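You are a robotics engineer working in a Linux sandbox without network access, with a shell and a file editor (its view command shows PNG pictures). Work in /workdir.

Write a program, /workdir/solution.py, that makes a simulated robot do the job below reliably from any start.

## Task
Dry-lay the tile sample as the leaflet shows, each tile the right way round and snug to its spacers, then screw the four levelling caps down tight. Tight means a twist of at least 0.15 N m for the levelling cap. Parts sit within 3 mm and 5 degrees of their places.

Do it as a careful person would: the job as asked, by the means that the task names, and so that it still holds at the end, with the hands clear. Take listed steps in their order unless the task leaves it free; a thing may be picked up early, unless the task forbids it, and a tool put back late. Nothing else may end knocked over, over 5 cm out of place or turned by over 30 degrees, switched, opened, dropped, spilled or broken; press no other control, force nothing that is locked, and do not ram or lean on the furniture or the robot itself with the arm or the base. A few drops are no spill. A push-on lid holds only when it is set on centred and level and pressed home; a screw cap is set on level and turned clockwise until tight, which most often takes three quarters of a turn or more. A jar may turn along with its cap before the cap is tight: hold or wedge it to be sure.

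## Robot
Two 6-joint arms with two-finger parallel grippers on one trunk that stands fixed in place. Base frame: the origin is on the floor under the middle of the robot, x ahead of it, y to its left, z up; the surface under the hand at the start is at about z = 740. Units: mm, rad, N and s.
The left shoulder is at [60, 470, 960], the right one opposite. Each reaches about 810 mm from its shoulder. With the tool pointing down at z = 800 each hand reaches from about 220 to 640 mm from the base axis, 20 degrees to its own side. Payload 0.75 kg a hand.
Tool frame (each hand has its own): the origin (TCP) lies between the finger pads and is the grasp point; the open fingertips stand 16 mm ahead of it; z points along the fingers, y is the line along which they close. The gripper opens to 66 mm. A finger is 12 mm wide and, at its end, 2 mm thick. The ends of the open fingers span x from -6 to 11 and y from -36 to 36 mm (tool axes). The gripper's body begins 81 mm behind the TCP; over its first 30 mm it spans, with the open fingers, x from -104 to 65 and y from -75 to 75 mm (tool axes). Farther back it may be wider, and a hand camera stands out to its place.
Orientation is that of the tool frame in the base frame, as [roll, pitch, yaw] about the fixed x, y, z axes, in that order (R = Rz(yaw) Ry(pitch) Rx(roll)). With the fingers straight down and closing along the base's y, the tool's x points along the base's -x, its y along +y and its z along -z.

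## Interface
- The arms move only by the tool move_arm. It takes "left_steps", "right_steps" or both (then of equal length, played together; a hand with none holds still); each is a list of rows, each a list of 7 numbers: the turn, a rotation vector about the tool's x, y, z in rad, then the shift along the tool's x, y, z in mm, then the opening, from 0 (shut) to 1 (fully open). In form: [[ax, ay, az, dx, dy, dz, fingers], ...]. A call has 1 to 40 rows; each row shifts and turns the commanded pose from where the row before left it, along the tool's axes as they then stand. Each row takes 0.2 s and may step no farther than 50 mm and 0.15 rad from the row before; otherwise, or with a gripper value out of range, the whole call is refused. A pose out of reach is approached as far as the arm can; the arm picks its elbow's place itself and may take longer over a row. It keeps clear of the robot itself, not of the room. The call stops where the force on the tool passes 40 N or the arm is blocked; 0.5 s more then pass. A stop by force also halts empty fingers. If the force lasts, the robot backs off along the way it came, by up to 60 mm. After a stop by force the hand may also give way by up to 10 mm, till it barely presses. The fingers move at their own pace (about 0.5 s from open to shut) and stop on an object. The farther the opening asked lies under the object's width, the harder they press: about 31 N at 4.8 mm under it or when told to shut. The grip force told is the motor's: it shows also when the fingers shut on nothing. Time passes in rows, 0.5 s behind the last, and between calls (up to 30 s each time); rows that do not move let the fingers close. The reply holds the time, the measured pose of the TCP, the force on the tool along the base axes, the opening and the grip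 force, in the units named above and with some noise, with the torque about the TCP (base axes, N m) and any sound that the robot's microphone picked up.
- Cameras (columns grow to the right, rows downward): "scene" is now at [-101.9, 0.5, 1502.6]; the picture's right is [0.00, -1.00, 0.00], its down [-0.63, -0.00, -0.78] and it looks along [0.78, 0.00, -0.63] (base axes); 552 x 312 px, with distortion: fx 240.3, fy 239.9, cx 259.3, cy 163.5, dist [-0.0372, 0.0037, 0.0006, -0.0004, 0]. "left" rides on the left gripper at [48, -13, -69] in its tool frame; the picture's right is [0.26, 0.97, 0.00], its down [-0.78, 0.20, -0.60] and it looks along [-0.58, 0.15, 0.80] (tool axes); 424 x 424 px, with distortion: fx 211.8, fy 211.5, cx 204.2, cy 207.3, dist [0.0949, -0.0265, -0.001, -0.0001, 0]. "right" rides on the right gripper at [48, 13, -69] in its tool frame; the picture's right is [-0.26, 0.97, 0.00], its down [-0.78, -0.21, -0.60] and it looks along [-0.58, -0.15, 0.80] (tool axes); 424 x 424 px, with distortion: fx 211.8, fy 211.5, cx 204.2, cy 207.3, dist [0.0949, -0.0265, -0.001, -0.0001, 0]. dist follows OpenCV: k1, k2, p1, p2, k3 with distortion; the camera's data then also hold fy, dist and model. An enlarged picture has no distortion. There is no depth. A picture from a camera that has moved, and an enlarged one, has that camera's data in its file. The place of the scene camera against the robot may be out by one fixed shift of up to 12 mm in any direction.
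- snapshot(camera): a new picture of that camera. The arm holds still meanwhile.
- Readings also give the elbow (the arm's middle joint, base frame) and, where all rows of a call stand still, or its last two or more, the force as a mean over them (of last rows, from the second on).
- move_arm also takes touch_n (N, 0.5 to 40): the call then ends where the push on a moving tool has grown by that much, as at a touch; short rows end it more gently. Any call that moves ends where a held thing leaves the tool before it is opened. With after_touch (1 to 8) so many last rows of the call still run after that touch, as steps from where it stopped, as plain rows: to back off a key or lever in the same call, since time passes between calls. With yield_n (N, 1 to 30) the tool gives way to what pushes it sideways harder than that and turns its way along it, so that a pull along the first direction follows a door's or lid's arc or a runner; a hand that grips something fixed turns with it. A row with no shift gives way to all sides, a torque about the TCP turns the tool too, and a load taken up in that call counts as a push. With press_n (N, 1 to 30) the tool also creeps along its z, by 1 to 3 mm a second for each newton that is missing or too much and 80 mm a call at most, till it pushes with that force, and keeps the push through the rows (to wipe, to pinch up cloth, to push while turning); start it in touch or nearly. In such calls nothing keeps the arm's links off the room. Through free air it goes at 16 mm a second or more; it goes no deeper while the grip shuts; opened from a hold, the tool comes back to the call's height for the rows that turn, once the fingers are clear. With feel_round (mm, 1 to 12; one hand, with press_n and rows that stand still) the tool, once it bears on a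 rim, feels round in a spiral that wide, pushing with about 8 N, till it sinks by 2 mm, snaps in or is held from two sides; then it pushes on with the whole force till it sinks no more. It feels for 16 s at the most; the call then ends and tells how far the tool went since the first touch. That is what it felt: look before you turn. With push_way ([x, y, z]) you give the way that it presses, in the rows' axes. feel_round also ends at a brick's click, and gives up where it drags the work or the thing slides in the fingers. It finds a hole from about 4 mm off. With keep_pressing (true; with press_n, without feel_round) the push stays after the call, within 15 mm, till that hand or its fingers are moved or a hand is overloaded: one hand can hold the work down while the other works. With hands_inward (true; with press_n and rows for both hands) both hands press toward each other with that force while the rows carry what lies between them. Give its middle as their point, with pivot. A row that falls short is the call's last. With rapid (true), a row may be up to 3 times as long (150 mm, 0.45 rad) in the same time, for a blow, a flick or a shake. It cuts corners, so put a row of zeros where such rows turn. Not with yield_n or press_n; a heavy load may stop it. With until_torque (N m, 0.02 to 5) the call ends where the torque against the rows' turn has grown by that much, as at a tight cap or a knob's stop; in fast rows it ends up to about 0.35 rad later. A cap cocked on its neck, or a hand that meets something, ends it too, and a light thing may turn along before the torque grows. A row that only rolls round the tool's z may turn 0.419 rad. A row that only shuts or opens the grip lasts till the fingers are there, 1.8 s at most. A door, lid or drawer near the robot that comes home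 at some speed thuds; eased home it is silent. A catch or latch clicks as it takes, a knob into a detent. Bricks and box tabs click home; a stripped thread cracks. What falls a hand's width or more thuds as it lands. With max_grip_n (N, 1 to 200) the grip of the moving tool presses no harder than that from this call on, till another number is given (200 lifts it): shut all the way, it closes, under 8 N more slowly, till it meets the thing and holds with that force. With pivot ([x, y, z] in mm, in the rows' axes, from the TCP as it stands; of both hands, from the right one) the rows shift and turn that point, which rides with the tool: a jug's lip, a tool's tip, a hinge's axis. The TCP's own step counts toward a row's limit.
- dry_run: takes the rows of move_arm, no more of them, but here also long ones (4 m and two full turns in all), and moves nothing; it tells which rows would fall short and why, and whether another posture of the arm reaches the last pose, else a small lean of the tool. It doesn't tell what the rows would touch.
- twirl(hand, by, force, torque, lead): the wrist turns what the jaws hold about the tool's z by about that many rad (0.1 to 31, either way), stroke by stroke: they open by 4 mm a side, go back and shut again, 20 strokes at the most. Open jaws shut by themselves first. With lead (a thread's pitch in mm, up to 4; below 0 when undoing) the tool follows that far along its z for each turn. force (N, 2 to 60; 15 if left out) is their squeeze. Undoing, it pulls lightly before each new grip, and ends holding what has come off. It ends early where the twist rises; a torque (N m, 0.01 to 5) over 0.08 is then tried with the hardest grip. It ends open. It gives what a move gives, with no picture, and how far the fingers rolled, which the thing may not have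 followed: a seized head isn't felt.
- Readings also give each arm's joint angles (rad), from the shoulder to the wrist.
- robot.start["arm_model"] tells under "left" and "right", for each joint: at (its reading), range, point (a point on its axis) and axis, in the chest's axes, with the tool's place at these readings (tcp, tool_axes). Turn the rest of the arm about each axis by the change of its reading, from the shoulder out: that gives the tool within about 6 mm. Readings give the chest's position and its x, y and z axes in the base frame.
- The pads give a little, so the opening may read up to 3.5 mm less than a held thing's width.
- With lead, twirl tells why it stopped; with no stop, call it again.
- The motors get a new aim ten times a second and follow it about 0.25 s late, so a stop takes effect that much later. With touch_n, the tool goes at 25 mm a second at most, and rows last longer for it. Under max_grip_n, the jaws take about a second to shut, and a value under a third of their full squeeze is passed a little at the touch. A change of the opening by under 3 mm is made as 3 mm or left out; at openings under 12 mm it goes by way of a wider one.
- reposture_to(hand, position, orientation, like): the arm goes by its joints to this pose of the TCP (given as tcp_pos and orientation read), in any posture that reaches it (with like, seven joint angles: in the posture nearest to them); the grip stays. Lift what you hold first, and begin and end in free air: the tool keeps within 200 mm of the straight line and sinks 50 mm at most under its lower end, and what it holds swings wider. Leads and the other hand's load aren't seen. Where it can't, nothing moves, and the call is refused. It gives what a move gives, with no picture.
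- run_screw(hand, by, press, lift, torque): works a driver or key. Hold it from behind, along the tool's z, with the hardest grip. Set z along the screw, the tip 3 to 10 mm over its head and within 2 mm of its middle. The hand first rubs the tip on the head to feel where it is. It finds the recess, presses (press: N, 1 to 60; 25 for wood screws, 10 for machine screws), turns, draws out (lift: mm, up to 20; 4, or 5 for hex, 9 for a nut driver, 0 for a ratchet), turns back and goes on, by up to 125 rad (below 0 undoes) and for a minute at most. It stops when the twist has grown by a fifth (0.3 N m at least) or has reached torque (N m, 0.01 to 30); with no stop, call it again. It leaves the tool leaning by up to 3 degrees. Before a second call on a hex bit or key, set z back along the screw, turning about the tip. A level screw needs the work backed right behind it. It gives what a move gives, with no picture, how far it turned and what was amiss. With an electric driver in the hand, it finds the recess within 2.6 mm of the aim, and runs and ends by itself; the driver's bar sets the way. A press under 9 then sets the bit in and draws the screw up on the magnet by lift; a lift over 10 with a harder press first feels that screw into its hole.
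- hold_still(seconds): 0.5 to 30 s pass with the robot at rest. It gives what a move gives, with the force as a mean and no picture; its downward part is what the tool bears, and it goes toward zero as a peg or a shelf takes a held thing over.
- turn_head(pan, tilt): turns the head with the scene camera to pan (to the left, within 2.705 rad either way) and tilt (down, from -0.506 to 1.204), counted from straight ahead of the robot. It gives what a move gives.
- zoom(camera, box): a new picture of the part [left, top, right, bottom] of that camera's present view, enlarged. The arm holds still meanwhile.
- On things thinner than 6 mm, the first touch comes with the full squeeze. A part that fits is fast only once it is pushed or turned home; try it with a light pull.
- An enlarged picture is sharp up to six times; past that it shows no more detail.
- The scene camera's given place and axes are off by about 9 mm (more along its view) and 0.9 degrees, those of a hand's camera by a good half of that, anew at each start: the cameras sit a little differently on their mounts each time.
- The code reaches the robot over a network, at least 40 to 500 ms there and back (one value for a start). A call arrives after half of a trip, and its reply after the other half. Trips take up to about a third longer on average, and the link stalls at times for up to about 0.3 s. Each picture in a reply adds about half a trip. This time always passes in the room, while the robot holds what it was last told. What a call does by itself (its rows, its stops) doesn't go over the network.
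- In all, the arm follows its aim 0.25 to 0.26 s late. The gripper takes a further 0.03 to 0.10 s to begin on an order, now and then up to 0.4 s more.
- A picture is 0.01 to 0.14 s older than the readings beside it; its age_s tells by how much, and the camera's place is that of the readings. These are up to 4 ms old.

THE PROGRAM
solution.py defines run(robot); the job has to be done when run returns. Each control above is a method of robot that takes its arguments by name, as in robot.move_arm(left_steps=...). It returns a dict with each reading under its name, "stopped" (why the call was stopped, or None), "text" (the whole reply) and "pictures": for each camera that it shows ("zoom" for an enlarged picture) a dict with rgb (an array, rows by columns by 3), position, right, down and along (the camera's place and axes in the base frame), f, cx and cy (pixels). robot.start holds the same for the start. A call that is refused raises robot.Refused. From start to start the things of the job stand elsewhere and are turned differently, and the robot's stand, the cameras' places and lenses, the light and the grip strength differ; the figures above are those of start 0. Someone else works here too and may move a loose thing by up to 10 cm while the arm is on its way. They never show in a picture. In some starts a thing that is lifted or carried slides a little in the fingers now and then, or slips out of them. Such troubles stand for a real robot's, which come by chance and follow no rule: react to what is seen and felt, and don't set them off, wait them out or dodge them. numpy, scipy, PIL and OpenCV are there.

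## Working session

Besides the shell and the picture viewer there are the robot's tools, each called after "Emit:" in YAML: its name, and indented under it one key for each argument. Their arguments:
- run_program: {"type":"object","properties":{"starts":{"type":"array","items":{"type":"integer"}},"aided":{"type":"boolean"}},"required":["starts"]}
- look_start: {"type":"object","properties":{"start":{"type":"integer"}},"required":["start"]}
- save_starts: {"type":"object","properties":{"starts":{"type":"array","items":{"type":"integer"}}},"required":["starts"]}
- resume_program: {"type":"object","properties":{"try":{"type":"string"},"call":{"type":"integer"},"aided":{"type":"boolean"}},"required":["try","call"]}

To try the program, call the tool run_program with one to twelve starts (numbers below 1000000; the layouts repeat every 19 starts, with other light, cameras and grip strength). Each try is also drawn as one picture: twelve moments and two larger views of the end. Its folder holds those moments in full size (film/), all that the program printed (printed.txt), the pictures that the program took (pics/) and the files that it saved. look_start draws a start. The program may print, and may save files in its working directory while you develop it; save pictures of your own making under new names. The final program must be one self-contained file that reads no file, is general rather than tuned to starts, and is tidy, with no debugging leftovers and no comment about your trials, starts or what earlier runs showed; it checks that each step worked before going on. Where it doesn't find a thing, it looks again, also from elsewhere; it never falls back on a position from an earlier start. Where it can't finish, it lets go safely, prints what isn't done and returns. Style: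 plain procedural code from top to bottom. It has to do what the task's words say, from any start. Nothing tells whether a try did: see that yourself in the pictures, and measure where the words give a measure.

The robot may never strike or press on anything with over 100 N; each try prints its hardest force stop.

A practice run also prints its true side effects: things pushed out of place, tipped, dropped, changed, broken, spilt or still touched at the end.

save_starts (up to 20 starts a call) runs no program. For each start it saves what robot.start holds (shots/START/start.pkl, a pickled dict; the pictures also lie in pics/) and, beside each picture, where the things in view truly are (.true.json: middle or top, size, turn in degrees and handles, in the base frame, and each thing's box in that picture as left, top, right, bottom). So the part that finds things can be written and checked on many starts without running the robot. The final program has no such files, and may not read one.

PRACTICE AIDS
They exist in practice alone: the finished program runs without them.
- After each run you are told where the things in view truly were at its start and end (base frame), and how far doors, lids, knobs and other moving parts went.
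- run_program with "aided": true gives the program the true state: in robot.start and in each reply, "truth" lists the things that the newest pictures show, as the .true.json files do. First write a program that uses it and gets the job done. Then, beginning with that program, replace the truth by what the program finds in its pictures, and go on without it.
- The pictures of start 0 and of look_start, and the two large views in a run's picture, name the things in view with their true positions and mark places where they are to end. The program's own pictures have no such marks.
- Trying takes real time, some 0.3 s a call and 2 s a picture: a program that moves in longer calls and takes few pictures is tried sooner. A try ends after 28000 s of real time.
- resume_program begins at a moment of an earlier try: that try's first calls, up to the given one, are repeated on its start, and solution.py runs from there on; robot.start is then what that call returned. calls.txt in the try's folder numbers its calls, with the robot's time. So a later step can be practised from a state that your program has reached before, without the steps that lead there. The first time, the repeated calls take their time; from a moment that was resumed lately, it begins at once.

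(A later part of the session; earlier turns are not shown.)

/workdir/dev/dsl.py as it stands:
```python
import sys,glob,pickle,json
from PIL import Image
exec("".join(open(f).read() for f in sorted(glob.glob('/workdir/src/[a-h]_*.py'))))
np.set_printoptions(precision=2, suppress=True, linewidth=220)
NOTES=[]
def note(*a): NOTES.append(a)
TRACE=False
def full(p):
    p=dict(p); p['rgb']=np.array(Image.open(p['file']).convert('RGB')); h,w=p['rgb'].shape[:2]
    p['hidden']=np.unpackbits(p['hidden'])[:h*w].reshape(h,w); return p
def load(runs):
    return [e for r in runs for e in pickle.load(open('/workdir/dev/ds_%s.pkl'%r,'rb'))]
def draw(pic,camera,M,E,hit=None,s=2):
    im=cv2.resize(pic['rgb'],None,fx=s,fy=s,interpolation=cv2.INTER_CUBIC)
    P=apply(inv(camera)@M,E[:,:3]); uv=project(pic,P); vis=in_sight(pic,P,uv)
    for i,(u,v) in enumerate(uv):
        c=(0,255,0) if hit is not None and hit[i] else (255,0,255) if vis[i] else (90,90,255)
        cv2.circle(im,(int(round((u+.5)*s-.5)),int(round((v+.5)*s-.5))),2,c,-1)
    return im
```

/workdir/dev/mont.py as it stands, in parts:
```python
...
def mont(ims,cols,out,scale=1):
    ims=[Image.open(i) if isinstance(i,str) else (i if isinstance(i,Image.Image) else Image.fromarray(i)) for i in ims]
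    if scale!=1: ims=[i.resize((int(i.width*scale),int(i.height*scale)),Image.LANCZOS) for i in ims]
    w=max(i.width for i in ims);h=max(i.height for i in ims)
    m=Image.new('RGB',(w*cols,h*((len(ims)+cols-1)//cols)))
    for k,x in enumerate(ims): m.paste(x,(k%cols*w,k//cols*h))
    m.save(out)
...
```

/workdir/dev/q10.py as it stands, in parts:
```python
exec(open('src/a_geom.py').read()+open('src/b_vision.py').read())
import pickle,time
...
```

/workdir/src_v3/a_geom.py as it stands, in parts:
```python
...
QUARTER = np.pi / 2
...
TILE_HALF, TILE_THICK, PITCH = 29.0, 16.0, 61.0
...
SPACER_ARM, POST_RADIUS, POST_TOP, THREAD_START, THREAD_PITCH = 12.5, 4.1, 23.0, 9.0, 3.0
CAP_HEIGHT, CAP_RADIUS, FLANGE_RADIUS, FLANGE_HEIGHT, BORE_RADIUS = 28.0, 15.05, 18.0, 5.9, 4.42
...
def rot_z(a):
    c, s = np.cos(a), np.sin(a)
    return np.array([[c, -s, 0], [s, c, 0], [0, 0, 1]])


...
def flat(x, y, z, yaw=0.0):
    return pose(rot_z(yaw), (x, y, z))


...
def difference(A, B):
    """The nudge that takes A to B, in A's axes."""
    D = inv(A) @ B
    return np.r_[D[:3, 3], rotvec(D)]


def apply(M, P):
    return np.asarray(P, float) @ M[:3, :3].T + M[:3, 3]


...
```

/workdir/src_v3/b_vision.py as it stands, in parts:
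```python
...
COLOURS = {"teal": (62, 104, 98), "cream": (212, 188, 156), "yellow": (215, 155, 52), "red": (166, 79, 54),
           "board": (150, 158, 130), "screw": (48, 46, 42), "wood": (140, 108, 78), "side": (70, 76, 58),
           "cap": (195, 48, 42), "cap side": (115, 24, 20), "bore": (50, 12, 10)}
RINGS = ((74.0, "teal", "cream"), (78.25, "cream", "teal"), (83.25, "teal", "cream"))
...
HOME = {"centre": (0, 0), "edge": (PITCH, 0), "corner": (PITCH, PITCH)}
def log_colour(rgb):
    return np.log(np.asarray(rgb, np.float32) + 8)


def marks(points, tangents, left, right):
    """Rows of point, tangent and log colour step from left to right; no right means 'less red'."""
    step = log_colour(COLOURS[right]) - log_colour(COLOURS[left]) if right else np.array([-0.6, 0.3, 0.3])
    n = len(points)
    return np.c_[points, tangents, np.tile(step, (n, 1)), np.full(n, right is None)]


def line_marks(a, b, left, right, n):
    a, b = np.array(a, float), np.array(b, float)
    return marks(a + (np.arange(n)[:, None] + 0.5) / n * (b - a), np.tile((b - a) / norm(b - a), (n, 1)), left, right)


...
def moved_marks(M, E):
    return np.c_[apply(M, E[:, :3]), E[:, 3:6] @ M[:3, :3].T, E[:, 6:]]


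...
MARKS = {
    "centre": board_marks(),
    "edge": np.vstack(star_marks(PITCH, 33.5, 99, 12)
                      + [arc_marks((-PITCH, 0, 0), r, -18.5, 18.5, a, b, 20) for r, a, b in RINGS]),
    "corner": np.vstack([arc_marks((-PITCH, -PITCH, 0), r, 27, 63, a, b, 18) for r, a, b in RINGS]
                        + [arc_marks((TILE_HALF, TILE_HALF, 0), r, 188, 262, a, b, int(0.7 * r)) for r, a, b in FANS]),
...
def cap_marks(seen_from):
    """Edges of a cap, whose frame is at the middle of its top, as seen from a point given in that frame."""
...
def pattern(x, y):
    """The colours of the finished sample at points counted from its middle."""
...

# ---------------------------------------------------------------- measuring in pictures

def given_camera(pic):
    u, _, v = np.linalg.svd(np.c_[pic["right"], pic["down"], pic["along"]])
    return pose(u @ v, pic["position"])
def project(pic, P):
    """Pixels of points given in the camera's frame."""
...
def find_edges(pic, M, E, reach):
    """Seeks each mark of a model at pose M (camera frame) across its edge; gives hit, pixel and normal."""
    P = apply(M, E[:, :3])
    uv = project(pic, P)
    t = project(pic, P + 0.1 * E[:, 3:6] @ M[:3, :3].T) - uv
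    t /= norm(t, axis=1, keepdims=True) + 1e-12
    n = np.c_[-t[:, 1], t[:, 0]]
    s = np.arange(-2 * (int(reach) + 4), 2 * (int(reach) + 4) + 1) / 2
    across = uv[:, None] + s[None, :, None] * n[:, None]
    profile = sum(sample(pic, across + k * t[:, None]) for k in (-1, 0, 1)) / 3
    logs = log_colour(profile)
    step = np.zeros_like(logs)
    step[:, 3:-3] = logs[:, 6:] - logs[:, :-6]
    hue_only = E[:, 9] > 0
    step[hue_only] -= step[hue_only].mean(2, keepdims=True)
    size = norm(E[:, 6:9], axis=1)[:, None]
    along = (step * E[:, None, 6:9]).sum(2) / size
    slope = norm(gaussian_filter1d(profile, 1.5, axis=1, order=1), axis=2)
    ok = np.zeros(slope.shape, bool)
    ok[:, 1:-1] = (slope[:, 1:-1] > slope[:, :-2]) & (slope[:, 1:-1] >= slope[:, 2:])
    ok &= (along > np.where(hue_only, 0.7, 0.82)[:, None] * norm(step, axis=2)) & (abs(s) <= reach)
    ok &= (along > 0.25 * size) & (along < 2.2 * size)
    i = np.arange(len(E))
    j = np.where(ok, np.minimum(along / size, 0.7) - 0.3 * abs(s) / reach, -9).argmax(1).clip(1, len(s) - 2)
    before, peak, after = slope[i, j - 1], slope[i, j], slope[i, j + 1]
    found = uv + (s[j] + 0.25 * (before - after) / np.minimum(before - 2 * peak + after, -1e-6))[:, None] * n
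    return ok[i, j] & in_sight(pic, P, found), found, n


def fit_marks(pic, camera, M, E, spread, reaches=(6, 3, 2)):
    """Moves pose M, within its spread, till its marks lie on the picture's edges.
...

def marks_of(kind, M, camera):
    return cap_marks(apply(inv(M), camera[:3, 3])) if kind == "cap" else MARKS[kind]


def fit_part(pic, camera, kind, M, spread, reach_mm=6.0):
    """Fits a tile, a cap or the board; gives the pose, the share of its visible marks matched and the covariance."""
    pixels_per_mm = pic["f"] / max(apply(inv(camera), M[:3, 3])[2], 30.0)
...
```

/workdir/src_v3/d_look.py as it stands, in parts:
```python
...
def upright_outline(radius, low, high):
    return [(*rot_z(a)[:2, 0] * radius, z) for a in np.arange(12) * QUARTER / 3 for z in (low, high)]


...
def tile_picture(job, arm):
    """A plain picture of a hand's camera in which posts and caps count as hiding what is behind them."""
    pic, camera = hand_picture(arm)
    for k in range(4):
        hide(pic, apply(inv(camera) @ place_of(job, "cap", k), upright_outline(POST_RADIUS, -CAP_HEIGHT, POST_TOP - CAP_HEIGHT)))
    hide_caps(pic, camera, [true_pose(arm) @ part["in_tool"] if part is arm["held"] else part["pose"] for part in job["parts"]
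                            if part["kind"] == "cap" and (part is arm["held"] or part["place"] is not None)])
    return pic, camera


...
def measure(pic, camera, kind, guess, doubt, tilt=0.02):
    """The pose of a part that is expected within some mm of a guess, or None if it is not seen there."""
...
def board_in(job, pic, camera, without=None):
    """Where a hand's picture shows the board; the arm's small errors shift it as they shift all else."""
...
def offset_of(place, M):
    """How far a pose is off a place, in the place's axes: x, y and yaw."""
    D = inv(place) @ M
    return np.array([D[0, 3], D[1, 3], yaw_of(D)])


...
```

```bash
cd /workdir; python3 - <<'E'
import re
p='src/b_vision.py'; s=open(p).read()
s=s.replace('''"cap": (195, 48, 42), "cap side": (115, 24, 20), "bore": (50, 12, 10)}''','''"tile side": (66, 60, 48), "cap": (195, 48, 42), "cap side": (115, 24, 20), "bore": (50, 12, 10)}''')
s=s.replace('''def marks(points, tangents, left, right):
    """Rows of point, tangent and log colour step from left to right; no right means 'less red'."""
    step = log_colour(COLOURS[right]) - log_colour(COLOURS[left]) if right else np.array([-0.6, 0.3, 0.3])
    n = len(points)
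    return np.c_[points, tangents, np.tile(step, (n, 1)), np.full(n, right is None)]
''','''def marks(points, tangents, left, right):
    """Rows of point, tangent, log colour step from left to right, and whether only hue or only size of the step counts.

    No colour on the right stands for anything less red; the two sides of a cap's fold may be lit either way.
    """
    step = log_colour(COLOURS[right]) - log_colour(COLOURS[left]) if right else np.array([-0.6, 0.3, 0.3])
    n = len(points)
    return np.c_[points, tangents, np.tile(np.r_[step, right is None, right == "cap side"], (n, 1))]
''')
s=s.replace('''    along = (step * E[:, None, 6:9]).sum(2) / size
''','''    along = (step * E[:, None, 6:9]).sum(2) / size
    along = np.where(E[:, 10:11] > 0, abs(along), along)
''')
s=s.replace('''

# ---------------------------------------------------------------- measuring in pictures
''','''

def rim_marks(kind, seen_from):
    """The edges between a tile's face and those of its sides that are seen from a point given in its frame."""
    rim = TILE_HALF + 0.25
    side = line_marks((rim, 2 - rim, 0), (rim, rim - 2, 0), "cream", "tile side", 14)
    E = np.vstack([side[:0]] + [moved_marks(flat(0, 0, 0, k * QUARTER), side) for k in range(4)
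                                if rot_z(k * QUARTER)[:, 0] @ seen_from > rim + 0.4 * seen_from[2]])
    E[:, 6:9] = log_colour(COLOURS["tile side"]) - log_colour(pattern(*(0.96 * E[:, :2] + HOME[kind]).T))
    return E


# ---------------------------------------------------------------- measuring in pictures
''')
s=s.replace('''def marks_of(kind, M, camera):
    return cap_marks(apply(inv(M), camera[:3, 3])) if kind == "cap" else MARKS[kind]
''','''def marks_of(kind, M, camera):
    eye = apply(inv(M), camera[:3, 3])
    if kind == "cap":
        return cap_marks(eye)
    return np.vstack([MARKS[kind], rim_marks(kind, eye)]) if kind != "centre" and eye[2] < 80 else MARKS[kind]
''')
open(p,'w').write(s)
E
cat > dev/v2.py <<'E'
exec(open('/workdir/dev/dsl.py').read())
D=[e for e in load(sys.argv[2:]) if e[0]=='measure' and (e[3]=='cap')==(sys.argv[1]=='cap')]
ims=[];ds=[]
for _,p,cam,kind,guess,doubt,tilt,M0,who in D:
    pic=full(p); NOTES.clear(); M=measure(pic,cam,kind,guess,doubt,tilt); sh=NOTES[-1][2]
    d=difference(M0,M)*[1,1,1,57,57,57] if M is not None and M0 is not None else None
    if d is not None: ds.append(np.r_[d,float(sh.split()[1])])
    if d is None or norm(d[:2])>.6 or abs(d[5])>.6 or float(sh.split()[1])<(.55 if kind=='cap' else .8): print(p['file'][14:],kind,who,sh,'old' ,None if M0 is None else offset_of(guess,M0)*[1,1,57],'new',None if M is None else offset_of(guess,M)*[1,1,57],'eye z %.0f'%apply(inv(guess),cam[:3,3])[2])
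print(len(ds),np.percentile(ds,[5,25,50,75,95],axis=0))
E
python3 dev/v2.py tile 032_start0 032_start7;python3 dev/v2.py cap 032_start0 032_start7
```

```text
032_start0/pics/095_left.png edge look_at share 0.85 old [-0.95 -0.24 -0.31] new [-1.39  0.36 -0.15] eye z 52
032_start0/pics/100_left.png edge slide_home share 0.75 old [-0.02  0.81  0.14] new [0.03 0.92 0.65] eye z 38
032_start0/pics/107_left.png edge slide_home share 0.75 old [-0.42 -0.05  0.2 ] new [-0.26 -0.06  0.6 ] eye z 38
032_start0/pics/128_left.png edge slide_home share 0.74 old [-0.21  0.28  0.61] new [-0.03  0.25  1.09] eye z 38
032_start0/pics/145_left.png edge slide_home share 0.78 old [0.41 0.51 0.7 ] new [0.84 0.18 1.49] eye z 38
032_start0/pics/182_left.png edge slide_home share 0.82 old [-0.09  0.32  0.43] new [-0.    0.7   1.21] eye z 38
032_start0/pics/199_left.png edge slide_home share 0.75 old [ 0.14  0.57 -0.01] new [-1.53  1.45  0.07] eye z 38
032_start0/pics/207_left.png edge slide_home share 0.85 old [-0.35  0.24 -0.29] new [-1.44  0.82 -0.28] eye z 38
032_start0/pics/214_left.png edge slide_home share 0.92 old [0.28 4.43 7.08] new [-0.52  0.01  0.08] eye z 39
032_start0/pics/222_left.png edge slide_home share 0.87 old [ 0.65  1.81 -7.58] new [-1.99  2.77  2.85] eye z 38
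032_start0/pics/227_left.png edge slide_home share 0.82 old [-2.36 -1.95  4.82] new [-2.1  -2.41  4.05] eye z 39
032_start0/pics/230_left.png edge slide_home share 0.91 old [ 0.67 -0.03  0.02] new [0.39 0.28 0.68] eye z 38
032_start0/pics/252_left.png edge slide_home share 0.95 old [ 1.02 -0.09 -1.04] new [ 0.22  0.27 -1.02] eye z 39
032_start0/pics/270_left.png edge slide_home share 0.81 old [-0.02  0.35 -0.01] new [-0.7   0.92  0.32] eye z 39
032_start0/pics/297_left.png edge check_hold share 0.92 old [-0.47  0.6  -0.25] new [-0.66  1.36 -0.12] eye z 44
032_start0/pics/315_left.png edge slide_home share 0.90 old [ 0.41  0.09 -0.08] new [ 0.78  0.61 -0.06] eye z 56
032_start0/pics/321_left.png edge slide_home share 0.90 old [ 0.12  0.22 -0.02] new [ 0.51  0.77 -0.03] eye z 56
032_start0/pics/323_left.png edge slide_home share 0.89 old [ 0.79  0.68 -0.23] new [ 1.21  1.32 -0.14] eye z 55
032_start0/pics/434_right.png edge check_hold share 0.97 old [-0.55 -0.05  0.09] new [ 1.3  -0.45  0.07] eye z 53
032_start0/pics/571_left.png edge slide_home share 0.98 old [-0.26 -0.2  -0.28] new [ 0.3  -0.64 -0.14] eye z 56
032_start0/pics/588_left.png edge slide_home share 0.99 old [ 0.42  1.27 -0.2 ] new [ 0.98  0.78 -0.16] eye z 56
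032_start0/pics/597_left.png edge slide_home share 0.99 old [ 1.04  0.14 -1.54] new [ 1.55 -0.28 -1.36] eye z 56
032_start0/pics/620_left.png corner check_hold share 0.90 old [ 1.   -0.23 -0.09] new [ 0.06 -0.2  -0.62] eye z 42
032_start0/pics/693_right.png corner check_hold share 0.88 old [ 0.49 -1.11  0.2 ] new [ 0.55 -1.73  0.58] eye z 37
032_start7/pics/092_right.png edge check_hold share 0.92 old [0.74 0.23 0.25] new [-1.03  0.6   0.14] eye z 54
032_start7/pics/108_right.png edge slide_home share 0.94 old [ 0.23 -0.06  0.05] new [-0.48 -0.18  0.  ] eye z 51
032_start7/pics/122_right.png edge slide_home share 0.96 old [ 0.22 -0.39  0.26] new [-0.84 -0.56  0.24] eye z 51
032_start7/pics/131_right.png edge slide_home share 0.93 old [ 0.14 -0.04  0.09] new [-0.57 -0.15  0.06] eye z 52
032_start7/pics/170_right.png edge slide_home share 0.97 old [4.02 0.97 2.2 ] new [4.64 1.25 2.17] eye z 51
032_start7/pics/381_left.png edge look_at share 1.00 old [ 0.86 -0.59 -0.22] new [ 1.35 -1.04 -0.08] eye z 62
032_start7/pics/385_left.png edge slide_home share 0.97 old [-0.04  0.35 -0.02] new [ 0.61 -0.18  0.21] eye z 49
032_start7/pics/388_left.png edge slide_home share 0.99 old [ 0.1  -0.06 -0.13] new [ 0.92 -0.78 -0.05] eye z 49
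032_start7/pics/404_left.png edge slide_home share 0.98 old [ 0.96  0.65 -0.12] new [ 1.55  0.15 -0.02] eye z 49
032_start7/pics/407_left.png edge slide_home share 0.97 old [ 0.62  1.63 -0.83] new [ 1.2   1.1  -0.74] eye z 49
032_start7/pics/417_left.png edge slide_home share 0.96 old [ 1.71 -0.64 -2.18] new [ 2.16 -1.06 -2.16] eye z 49
156 [[-0.74 -0.45 -0.26 -0.29 -0.19 -0.12  0.82]
 [-0.08 -0.05 -0.   -0.09 -0.01 -0.02  0.91]
 [ 0.    0.    0.02 -0.    0.    0.    0.94]
 [ 0.09  0.12  0.18  0.    0.09  0.09  1.  ]
 [ 0.53  0.53  0.64  0.12  0.28  0.46  1.  ]]
032_start0/pics/1243_zoom.png cap look_at share 0.64 old None new [-0.25  0.51 -0.  ] eye z 81
032_start0/pics/1382_zoom.png cap look_at share 0.44 old None new [-0.38  0.15  0.  ] eye z 74
032_start0/pics/1392_zoom.png cap look_at share 0.42 old None new None eye z 72
032_start0/pics/1403_zoom.png cap look_at share 0.45 old None new [-0.32  0.43  0.  ] eye z 74
032_start0/pics/1413_zoom.png cap look_at share 0.42 old None new None eye z 74
032_start0/pics/1423_zoom.png cap look_at share 0.41 old None new None eye z 73
032_start7/pics/1027_zoom.png cap look_at share 0.62 old None new [-0.    0.15  0.  ] eye z 79
032_start7/pics/1038_zoom.png cap look_at share 0.61 old None new [-0.15 -0.19  0.  ] eye z 79
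032_start7/pics/1048_zoom.png cap look_at share 0.60 old None new [-0.13 -0.22 -0.  ] eye z 78
032_start7/pics/1058_zoom.png cap look_at share 0.60 old None new [-0.18  0.14  0.  ] eye z 79
37 [[-0.04 -0.08 -0.09 -0.07 -0.08 -0.    0.65]
 [ 0.01 -0.02 -0.04 -0.01 -0.01 -0.    0.74]
 [ 0.09 -0.01 -0.02  0.02  0.06  0.    0.79]
 [ 0.12  0.    0.    0.05  0.11  0.    0.86]
 [ 0.17  0.01  0.04  0.2   0.17  0.01  0.9 ]]
```

```bash
cd /workdir; cat > dev/v3.py <<'E'
exec(open('/workdir/dev/dsl.py').read())
from dev.mont import mont
D=[e for e in load(sorted({a.split('/')[0] for a in sys.argv[1:]})) if e[0]=='measure']
ims=[]
def dump(pic,camera,M,kind,E,hit): global last; last=(M,E,hit)
for a in sys.argv[1:]:
    r,n=a.split('/')
    _,p,cam,kind,guess,doubt,tilt,M0,who=[e for e in D if r+'/pics/'+n+'_' in e[1]['file']][0]
    pic=full(p); M=measure(pic,cam,kind,guess,doubt,tilt); print(a,NOTES[-1]); M=guess if M is None else M
    fit_part(pic,cam,kind,M,(.01,)*3+(1e-5,)*3,.1)
    im=draw(pic,cam,*last,s=4 if kind!='cap' else 2)
    if kind!='cap':
        u,v=(project(pic,apply(inv(cam)@M,(0,0,-5)))*4).astype(int); im=im[max(0,v-300):v+300,max(0,u-400):u+400]
    ims.append(im)
mont(ims,2,'/workdir/t.png',1)
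E
PYTHONPATH=. python3 dev/v3.py 032_start7/122 032_start0/222 032_start0/227 032_start0/128
```

```text
Traceback (most recent call last):
  File "/workdir/dev/v3.py", line 1, in <module>
    exec(open('/workdir/dev/dsl.py').read())
    ~~~~^^^^^^^^^^^^^^^^^^^^^^^^^^^^^^^^^^^^
  File "<string>", line 3, in <module>
  File "<string>", line 9, in <module>
ModuleNotFoundError: No module named 'cv2'
```

View /workdir/t.png

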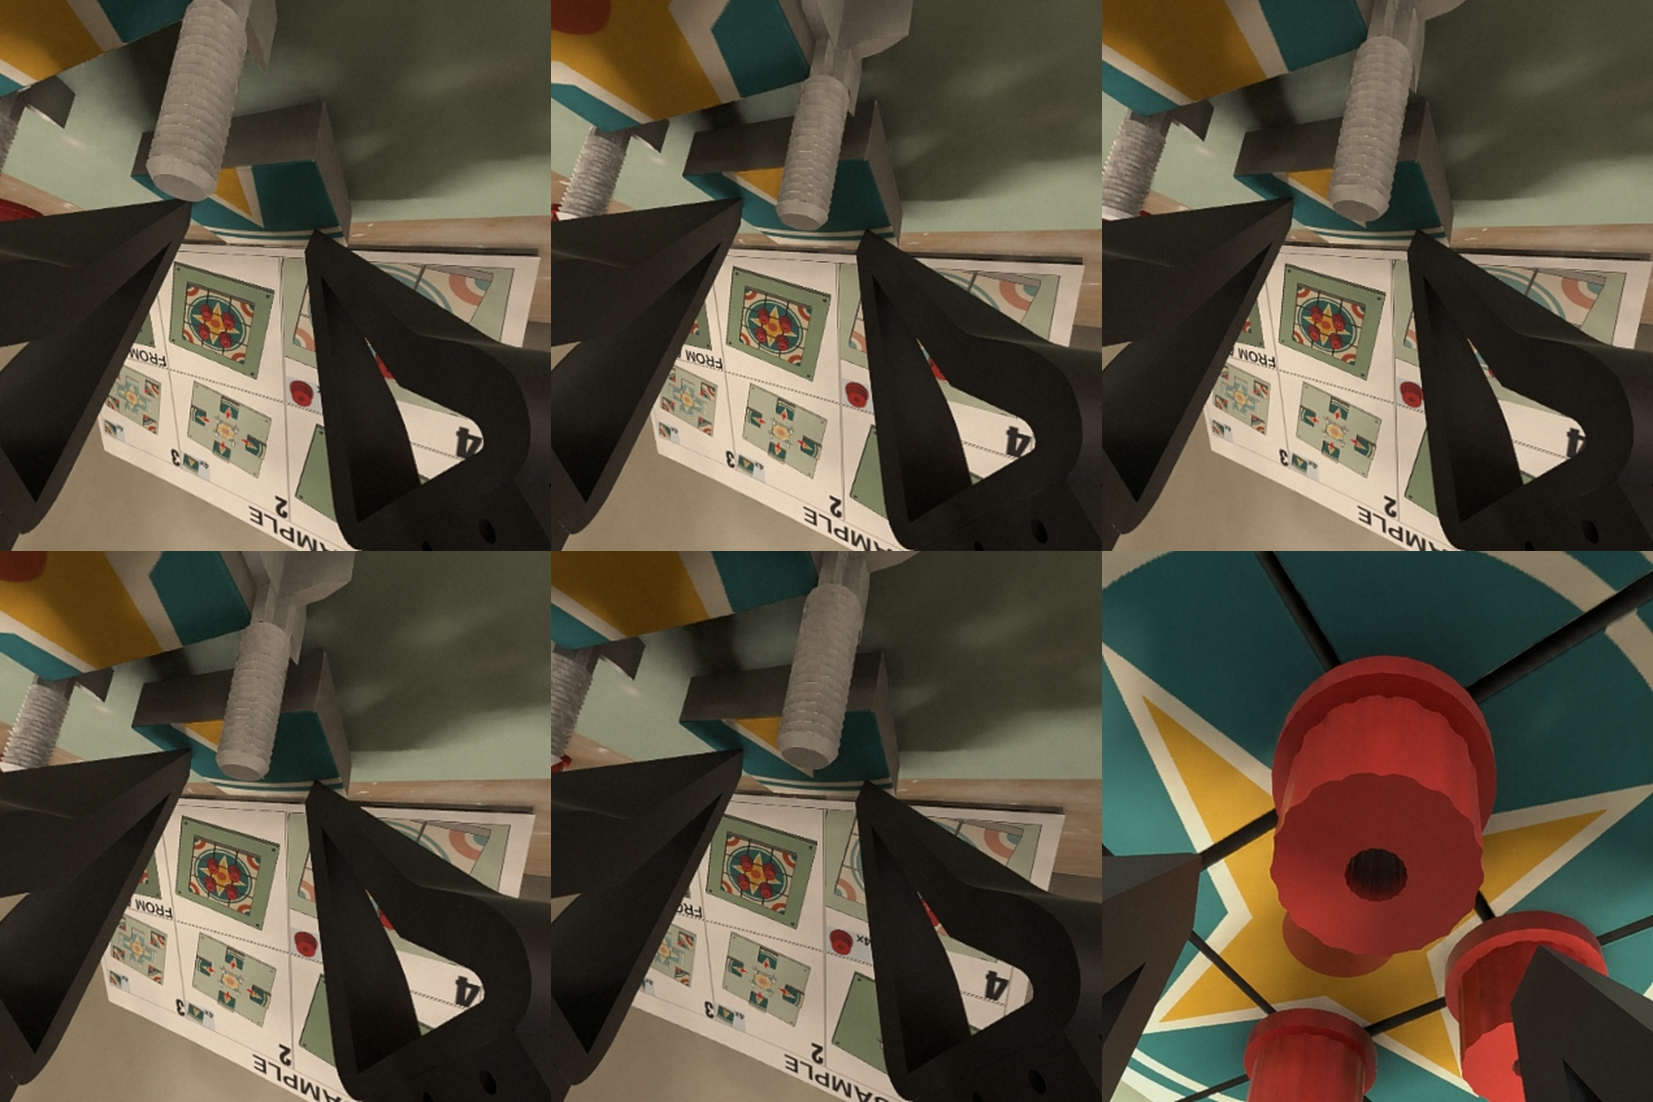

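```bash
cd /workdir; sed -i 's/^from dev.mont import mont/sys.path.insert(0,"\/workdir\/dev"); from mont import mont/' dev/v3.py; python3 dev/v3.py 032_start7/122 032_start0/222 032_start0/227 032_start0/128
```

```text
032_start7/122 ('  measure', 'edge', 'share 0.96', array([-0.84, -0.56,  0.44, -0.07,  0.01,  0.24]))
032_start0/222 ('  measure', 'edge', 'share 0.87', array([-1.99,  2.77,  1.23,  0.18,  0.42,  2.85]))
032_start0/227 ('  measure', 'edge', 'share 0.82', array([-2.1 , -2.41,  1.11, -0.16, -0.26,  4.05]))
032_start0/128 ('  measure', 'edge', 'share 0.74', array([-0.03,  0.25,  0.25, -0.22, -0.  ,  1.09]))
```

View /workdir/t.png

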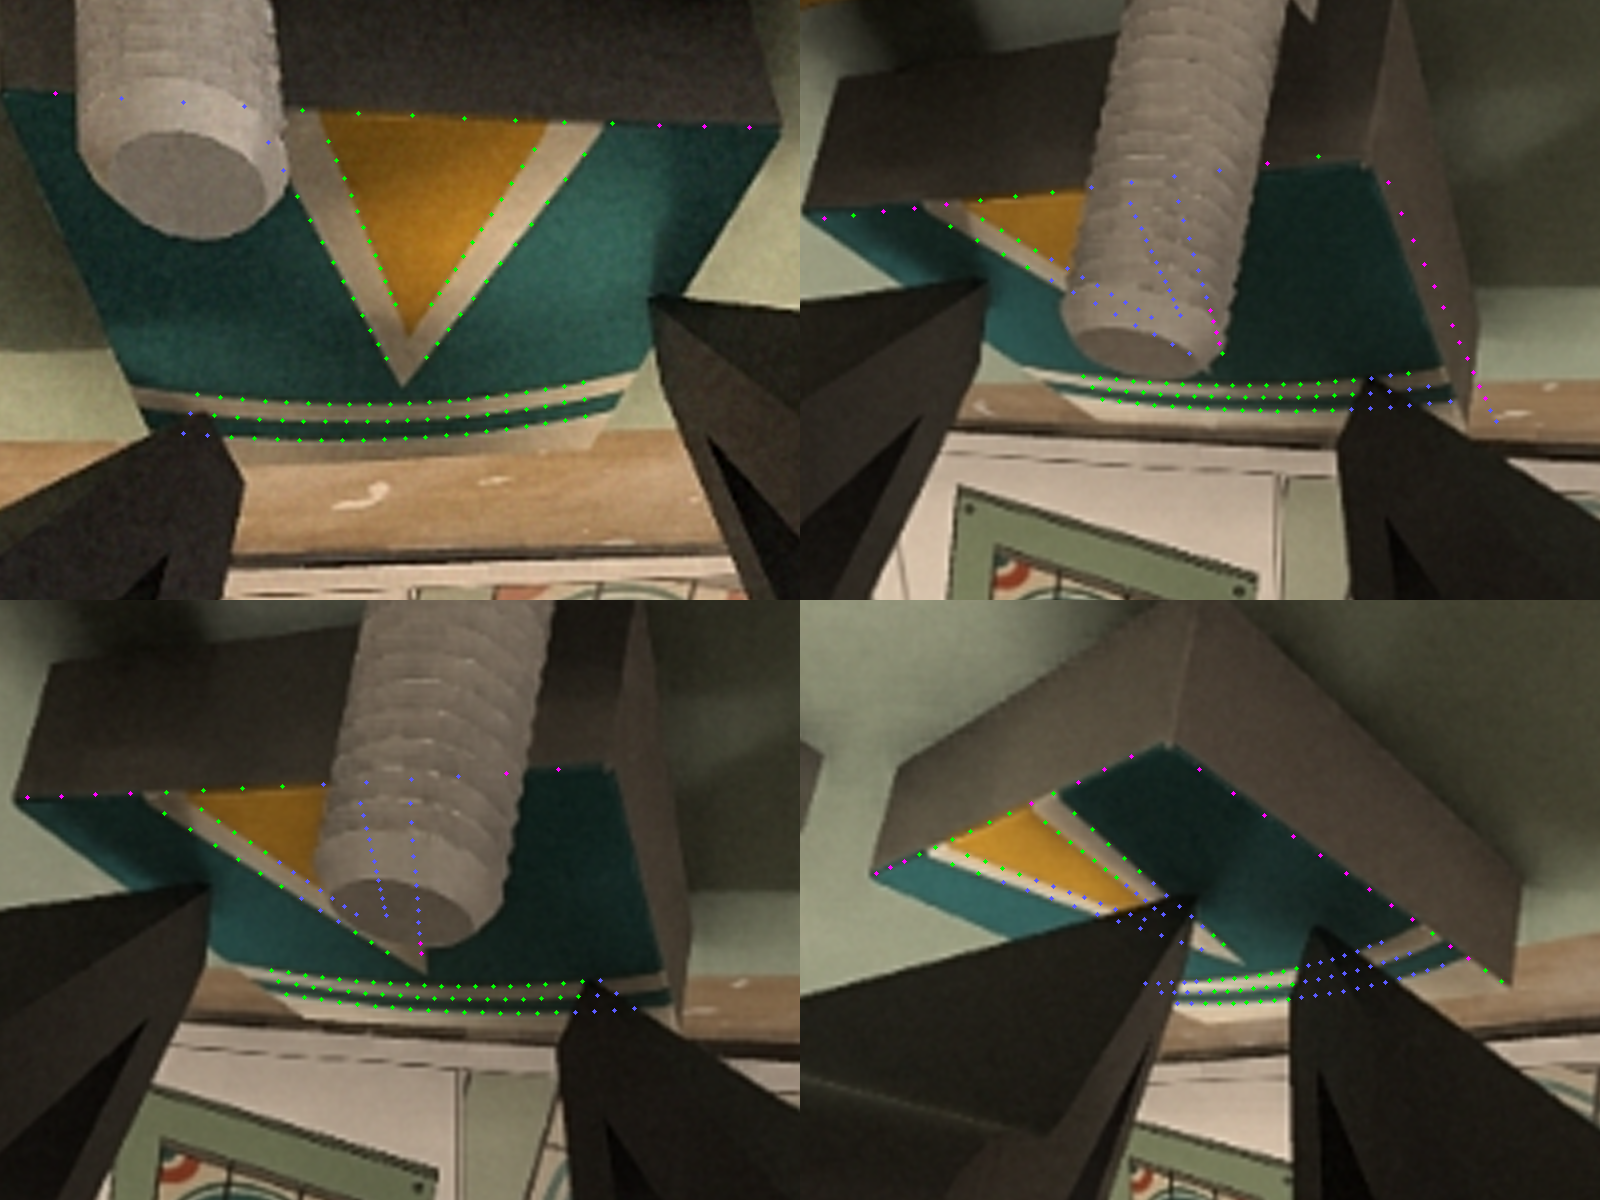

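```bash
cd /workdir; python3 - <<'E'
p='src/b_vision.py'; s=open(p).read()
s=s.replace('''    E[:, 6:9] = log_colour(COLOURS["tile side"]) - log_colour(pattern(*(0.96 * E[:, :2] + HOME[kind]).T))
    return E
''','''    face = pattern(*(0.96 * E[:, :2] + HOME[kind]).T)
    E[:, 6:9] = log_colour(COLOURS["tile side"]) - log_colour(face)
    E[(face == COLOURS["teal"]).all(1), 6:10] = 0.56, -0.24, -0.32, True
    return E
''').replace("rim = TILE_HALF + 0.25","rim = TILE_HALF + 0.1")
open(p,'w').write(s)
p='src/d_look.py'; s=open(p).read()
s=s.replace("upright_outline(POST_RADIUS, -CAP_HEIGHT,","upright_outline(POST_RADIUS + 1, -CAP_HEIGHT,")
open(p,'w').write(s)
E
python3 dev/v2.py tile 032_start0 032_start7; python3 dev/v3.py 032_start7/122 032_start0/222 032_start0/227 032_start0/128
```

```text
032_start0/pics/088_left.png edge check_hold share 0.95 old [-0.77 -0.31 -0.09] new [-2.58 -0.43 -0.01] eye z 44
032_start0/pics/095_left.png edge look_at share 0.99 old [-0.95 -0.24 -0.31] new [-2.24  1.25 -0.63] eye z 52
032_start0/pics/100_left.png edge slide_home share 0.94 old [-0.02  0.81  0.14] new [-1.14  2.22 -0.42] eye z 38
032_start0/pics/107_left.png edge slide_home share 0.94 old [-0.42 -0.05  0.2 ] new [-1.26  1.07 -0.28] eye z 38
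032_start0/pics/128_left.png edge slide_home share 0.94 old [-0.21  0.28  0.61] new [-1.06  1.41  0.15] eye z 38
032_start0/pics/145_left.png edge slide_home share 0.96 old [0.41 0.51 0.7 ] new [0.14 1.05 0.76] eye z 38
032_start0/pics/168_left.png edge slide_home share 0.97 old [0.57 0.33 0.77] new [0.   1.33 0.79] eye z 39
032_start0/pics/182_left.png edge slide_home share 1.00 old [-0.09  0.32  0.43] new [-0.51  1.24  0.58] eye z 38
032_start0/pics/195_left.png edge look_at share 0.98 old [0.34 0.53 0.09] new [-1.63  1.49  0.04] eye z 52
032_start0/pics/199_left.png edge slide_home share 0.90 old [ 0.14  0.57 -0.01] new [-1.79  1.53  0.03] eye z 38
032_start0/pics/207_left.png edge slide_home share 0.96 old [-0.35  0.24 -0.29] new [-1.94  1.03 -0.32] eye z 38
032_start0/pics/214_left.png edge slide_home share 0.96 old [0.28 4.43 7.08] new [-1.74  0.69 -0.17] eye z 39
032_start0/pics/218_left.png edge slide_home share 0.96 old [-1.32 -3.97 -6.96] new [-2.42 -3.32 -7.35] eye z 38
032_start0/pics/222_left.png edge slide_home share 0.95 old [ 0.65  1.81 -7.58] new [-1.12  0.28 -0.28] eye z 38
032_start0/pics/230_left.png edge slide_home share 0.96 old [ 0.67 -0.03  0.02] new [-0.44  0.15 -0.46] eye z 38
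032_start0/pics/252_left.png edge slide_home share 0.99 old [ 1.02 -0.09 -1.04] new [-0.65  0.65 -1.1 ] eye z 39
032_start0/pics/264_left.png edge look_at share 0.98 old [-0.11  0.67 -0.06] new [-0.81  1.02 -0.12] eye z 53
032_start0/pics/270_left.png edge slide_home share 0.88 old [-0.02  0.35 -0.01] new [-1.29  1.11 -0.11] eye z 39
032_start0/pics/277_left.png edge slide_home share 0.89 old [ 1.58  0.16 -1.06] new [ 1.07  0.5  -0.99] eye z 39
032_start0/pics/297_left.png edge check_hold share 0.99 old [-0.47  0.6  -0.25] new [-0.79  1.68 -0.26] eye z 44
032_start0/pics/303_left.png edge look_at share 0.99 old [ 0.04 -0.7  -0.03] new [ 0.35 -0.1   0.17] eye z 70
032_start0/pics/308_left.png edge slide_home share 0.98 old [ 0.09 -0.22 -0.01] new [0.73 0.75 0.07] eye z 56
032_start0/pics/315_left.png edge slide_home share 0.98 old [ 0.41  0.09 -0.08] new [1.02 1.   0.03] eye z 56
032_start0/pics/321_left.png edge slide_home share 0.98 old [ 0.12  0.22 -0.02] new [0.71 1.08 0.02] eye z 56
032_start0/pics/323_left.png edge slide_home share 0.98 old [ 0.79  0.68 -0.23] new [ 1.35  1.57 -0.08] eye z 55
032_start0/pics/341_left.png edge slide_home share 0.99 old [ 5.42  2.04 -4.15] new [ 5.66  2.64 -3.89] eye z 56
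032_start0/pics/345_left.png edge slide_home share 0.99 old [-1.08 -1.42 -0.43] new [-0.83 -0.77 -0.18] eye z 55
032_start0/pics/360_left.png edge slide_home share 1.00 old [7.04 2.35 0.24] new [7.16 2.95 0.47] eye z 56
032_start0/pics/372_left.png edge look_at share 1.00 old [0.73 0.45 0.03] new [1.07 1.15 0.26] eye z 65
032_start0/pics/376_left.png edge slide_home share 0.97 old [ 0.52 -0.14 -0.04] new [1.25 1.12 0.17] eye z 49
032_start0/pics/389_left.png edge slide_home share 0.98 old [ 2.95  1.35 -1.04] new [ 3.54  2.47 -0.89] eye z 50
032_start0/pics/402_left.png edge slide_home share 0.99 old [ 1.28  0.13 -0.86] new [ 1.65  1.1  -0.44] eye z 49
032_start0/pics/416_left.png edge slide_home share 0.99 old [ 0.57  0.52 -1.53] new [ 0.89  1.4  -1.17] eye z 49
032_start0/pics/434_right.png edge check_hold share 0.90 old [-0.55 -0.05  0.09] new [ 1.78 -0.56  0.02] eye z 53
032_start0/pics/497_right.png edge slide_home share 1.00 old [ 2.83 -0.86  0.93] new [ 2.94 -1.56  0.74] eye z 51
032_start0/pics/560_left.png edge look_at share 0.99 old [-1.09 -0.47 -0.37] new [-0.51 -0.92 -0.27] eye z 68
032_start0/pics/564_left.png edge slide_home share 0.94 old [ 0.01 -0.63  0.04] new [ 0.64 -1.13  0.2 ] eye z 56
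032_start0/pics/571_left.png edge slide_home share 0.97 old [-0.26 -0.2  -0.28] new [ 0.64 -0.97 -0.25] eye z 56
032_start0/pics/584_left.png edge slide_home share 0.95 old [ 0.61  0.16 -0.21] new [ 1.31 -0.41 -0.04] eye z 56
032_start0/pics/588_left.png edge slide_home share 0.97 old [ 0.42  1.27 -0.2 ] new [ 1.31  0.5  -0.15] eye z 56
032_start0/pics/597_left.png edge slide_home share 0.95 old [ 1.04  0.14 -1.54] new [ 1.76 -0.47 -1.37] eye z 56
032_start0/pics/620_left.png corner check_hold share 0.98 old [ 1.   -0.23 -0.09] new [-0.02 -0.23 -0.5 ] eye z 42
032_start0/pics/693_right.png corner check_hold share 0.96 old [ 0.49 -1.11  0.2 ] new [ 0.51 -1.89  0.55] eye z 37
032_start7/pics/092_right.png edge check_hold share 0.97 old [0.74 0.23 0.25] new [-0.84  0.57  0.18] eye z 54
032_start7/pics/102_right.png edge look_at share 0.98 old [-0.33  0.52  0.09] new [-1.81  0.29  0.17] eye z 65
032_start7/pics/108_right.png edge slide_home share 0.99 old [ 0.23 -0.06  0.05] new [-1.5  -0.29  0.2 ] eye z 51
032_start7/pics/122_right.png edge slide_home share 0.98 old [ 0.22 -0.39  0.26] new [-1.65 -0.63  0.38] eye z 51
032_start7/pics/131_right.png edge slide_home share 0.98 old [ 0.14 -0.04  0.09] new [-1.67 -0.29  0.12] eye z 52
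032_start7/pics/137_right.png edge slide_home share 0.97 old [ 0.71 -0.59  0.13] new [-0.3  -0.75  0.07] eye z 52
032_start7/pics/154_right.png edge slide_home share 0.97 old [ 0.26 -0.08  0.08] new [-0.39 -0.36  0.22] eye z 51
032_start7/pics/162_right.png edge slide_home share 0.99 old [-0.05 -0.81  0.73] new [-0.8  -1.14  0.85] eye z 51
032_start7/pics/195_left.png edge check_hold share 0.99 old [ 0.89 -0.34 -0.07] new [0.68 0.23 0.05] eye z 58
032_start7/pics/266_right.png edge look_at share 0.99 old [0.15 0.07 0.21] new [-0.67  1.08  0.03] eye z 64
032_start7/pics/269_right.png edge slide_home share 0.94 old [-0.   -0.51 -0.12] new [-1.18  0.95 -0.21] eye z 51
032_start7/pics/272_right.png edge slide_home share 0.97 old [ 3.17  0.19 -0.12] new [ 2.15  1.41 -0.41] eye z 51
032_start7/pics/315_right.png edge slide_home share 1.00 old [ 0.16 -0.01  0.  ] new [ 0.35 -0.59 -0.11] eye z 57
032_start7/pics/381_left.png edge look_at share 0.98 old [ 0.86 -0.59 -0.22] new [ 1.63 -1.32 -0.12] eye z 62
032_start7/pics/385_left.png edge slide_home share 0.92 old [-0.04  0.35 -0.02] new [ 0.93 -0.49  0.12] eye z 49
032_start7/pics/388_left.png edge slide_home share 0.97 old [ 0.1  -0.06 -0.13] new [ 1.23 -1.05 -0.07] eye z 49
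032_start7/pics/404_left.png edge slide_home share 0.97 old [ 0.96  0.65 -0.12] new [ 1.93 -0.23 -0.12] eye z 49
032_start7/pics/407_left.png edge slide_home share 0.96 old [ 0.62  1.63 -0.83] new [ 1.54  0.77 -0.78] eye z 49
032_start7/pics/417_left.png edge slide_home share 0.90 old [ 1.71 -0.64 -2.18] new [ 2.38 -1.28 -2.22] eye z 49
156 [[-1.62 -0.76 -0.01 -0.36 -0.3  -0.3   0.92]
 [-0.27 -0.23  0.   -0.06 -0.11 -0.05  0.96]
 [ 0.    0.    0.26 -0.   -0.    0.    0.99]
 [ 0.15  0.22  0.57  0.04  0.09  0.08  1.  ]
 [ 0.75  1.09  1.03  0.26  0.28  0.26  1.  ]]
032_start7/122 ('  measure', 'edge', 'share 0.98', array([-1.65, -0.63,  0.91, -0.08,  0.14,  0.38]))
032_start0/222 ('  measure', 'edge', 'share 0.95', array([-1.12,  0.28,  0.75, -0.19, -0.11, -0.28]))
032_start0/227 ('  measure', 'edge', 'share 0.94', array([-2.77, -1.83,  1.43, -0.07, -0.1 ,  4.53]))
032_start0/128 ('  measure', 'edge', 'share 0.94', array([-1.06,  1.41,  0.85, -0.45,  0.39,  0.15]))
```

View /workdir/t.png

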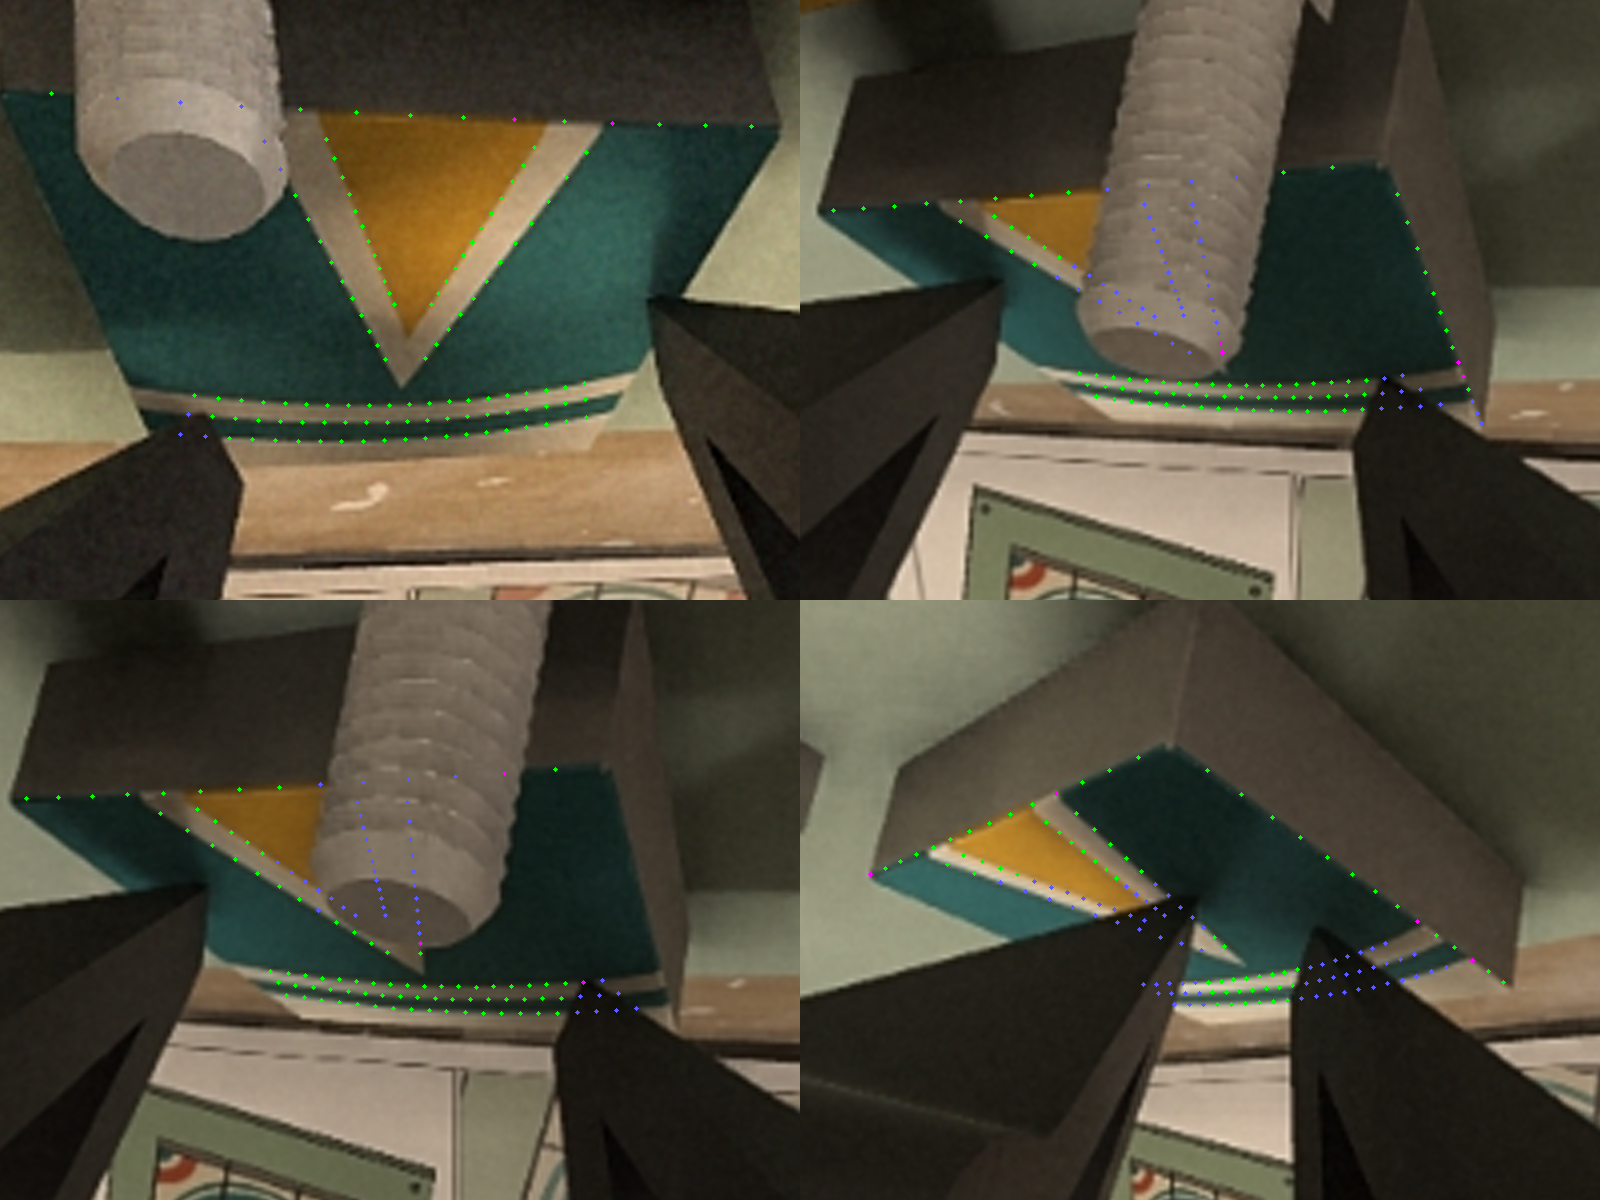

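```bash
cd /workdir; cat > dev/v4.py <<'E'
exec(open('/workdir/dev/dsl.py').read())
D=[e for e in load(['032_start0','032_start7']) if e[0]=='measure' and e[3]!='cap' and e[7] is not None][::2]
pics=[full(e[1]) for e in D]
r0=rim_marks
for dr,dz in ((0,-.3),(0,-.5),(-.1,-.7),(.3,0),(.5,0)):
    def rim_marks(kind,eye):
        E=r0(kind,eye); n=np.c_[E[:,4],-E[:,3]]; E[:,:2]+=(dr-.1)*n; E[:,2]=dz; return E
    ds=[]
    for pic,(_,p,cam,kind,guess,doubt,tilt,M0,who) in zip(pics,D):
        M=measure(pic,cam,kind,guess,doubt,tilt); d=M[:3,3]-M0[:3,3]; ray=M0[:3,3]-cam[:3,3]
        ds.append((d@ray/norm(ray),norm(d),kind=='edge'))
    ds=np.array(ds); print(dr,dz,[np.percentile(ds[ds[:,2]==k,0],[10,50,90]) for k in (1,0)])
E
python3 dev/v4.py
```

```text
0 -0.3 [array([-1.51, -0.59,  0.  ]), array([-0.54,  0.  ,  0.08])]
0 -0.5 [array([-0.99, -0.23,  0.2 ]), array([-0.31,  0.  ,  0.13])]
-0.1 -0.7 [array([-0.93, -0.2 ,  0.49]), array([-0.28,  0.  ,  0.15])]
0.3 0 [array([-1.47, -0.4 ,  0.  ]), array([-0.26,  0.  ,  0.15])]
0.5 0 [array([-0.85,  0.  ,  0.45]), array([-0.07,  0.  ,  0.46])]
```

```bash
cd /workdir; python3 - <<'E'
p='src/b_vision.py'; s=open(p).read()
s=s.replace('''    rim = TILE_HALF + 0.1
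    side = line_marks((rim, 2 - rim, 0), (rim, rim - 2, 0), "cream", "tile side", 14)''','''    rim = TILE_HALF + 0.25
    side = line_marks((rim, 2 - rim, -0.35), (rim, rim - 2, -0.35), "cream", "tile side", 14)''')
open(p,'w').write(s)
E
cat > dev/v5.py <<'E'
exec(open('/workdir/dev/dsl.py').read())
sys.path.insert(0,"/workdir/dev"); from mont import mont
D=[e for e in load([sys.argv[1]]) if e[0]=='board']
ims=[]
for _,p,cam,job,B0 in D:
    pic=full(p); B=board_in(job,pic,cam); n=p['file'].split('/')[-1]
    print(n,*NOTES[-1][1:],'eye',apply(inv(job['board']),cam[:3,3]))
    if n.split('_')[0] in sys.argv[2:]:
        E=MARKS['centre']; _,hit,_=fit_marks(pic,cam,B,E,(1e-3,)*3+(1e-6,)*3,(2,)); ims.append(draw(pic,cam,B,E,hit)[:520])
if ims: mont(ims,2,'/workdir/t.png',1)
E
python3 dev/v5.py 032_start0 207 214 218 227 237 252 | head -40
```

```text
100_left.png 42 [-0.55  1.74  1.12 -0.57 -0.28 -0.05] [0.29 0.36 0.3 ] eye [  9.13 175.78  38.55]
107_left.png 35 [-0.72  1.58  1.31 -0.55 -0.2  -0.19] [0.43 0.38 0.22] eye [ 17.18 175.78  38.63]
128_left.png 47 [-0.8   2.52  1.48 -0.3   0.09 -0.28] [0.26 0.28 0.17] eye [ 20.05 152.08  39.06]
145_left.png 41 [-0.44  1.38  0.93 -0.11 -0.03  0.25] [0.3  0.6  0.21] eye [ 23.7  133.94  38.63]
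168_left.png 45 [-0.43  0.93  0.43 -0.25 -0.09 -0.15] [0.13 0.91 0.41] eye [ 23.85 108.99  39.3 ]
182_left.png 50 [-0.7   1.21  0.51 -0.26 -0.02 -0.18] [0.09 0.69 0.37] eye [23.58 94.31 38.9 ]
199_left.png 46 [-0.24  1.66  0.57 -0.19 -0.   -0.08] [0.09 0.25 0.24] eye [ 0.45 61.05 38.27]
207_left.png 18 [ 0.54  0.22  0.13 -0.1  -0.02  0.02] [0.92 0.86 0.64] eye [ 8.95 56.3  38.24]Traceback (most recent call last):
  File "/workdir/dev/v5.py", line 9, in <module>
    E=MARKS['centre']; _,hit,_=fit_marks(pic,cam,B,E,(1e-3,)*3+(1e-6,)*3,(2,)); ims.append(draw(pic,cam,B,E,hit)[:520])
                                                                                           ~~~~^^^^^^^^^^^^^^^^^
  File "<string>", line 18, in draw
cv2.error: OpenCV(4.12.0) :-1: error: (-5:Bad argument) in function 'circle'
> Overload resolution failed:
>  - Can't parse 'center'. Sequence item with index 1 has a wrong type
>  - Can't parse 'center'. Sequence item with index 1 has a wrong type
```

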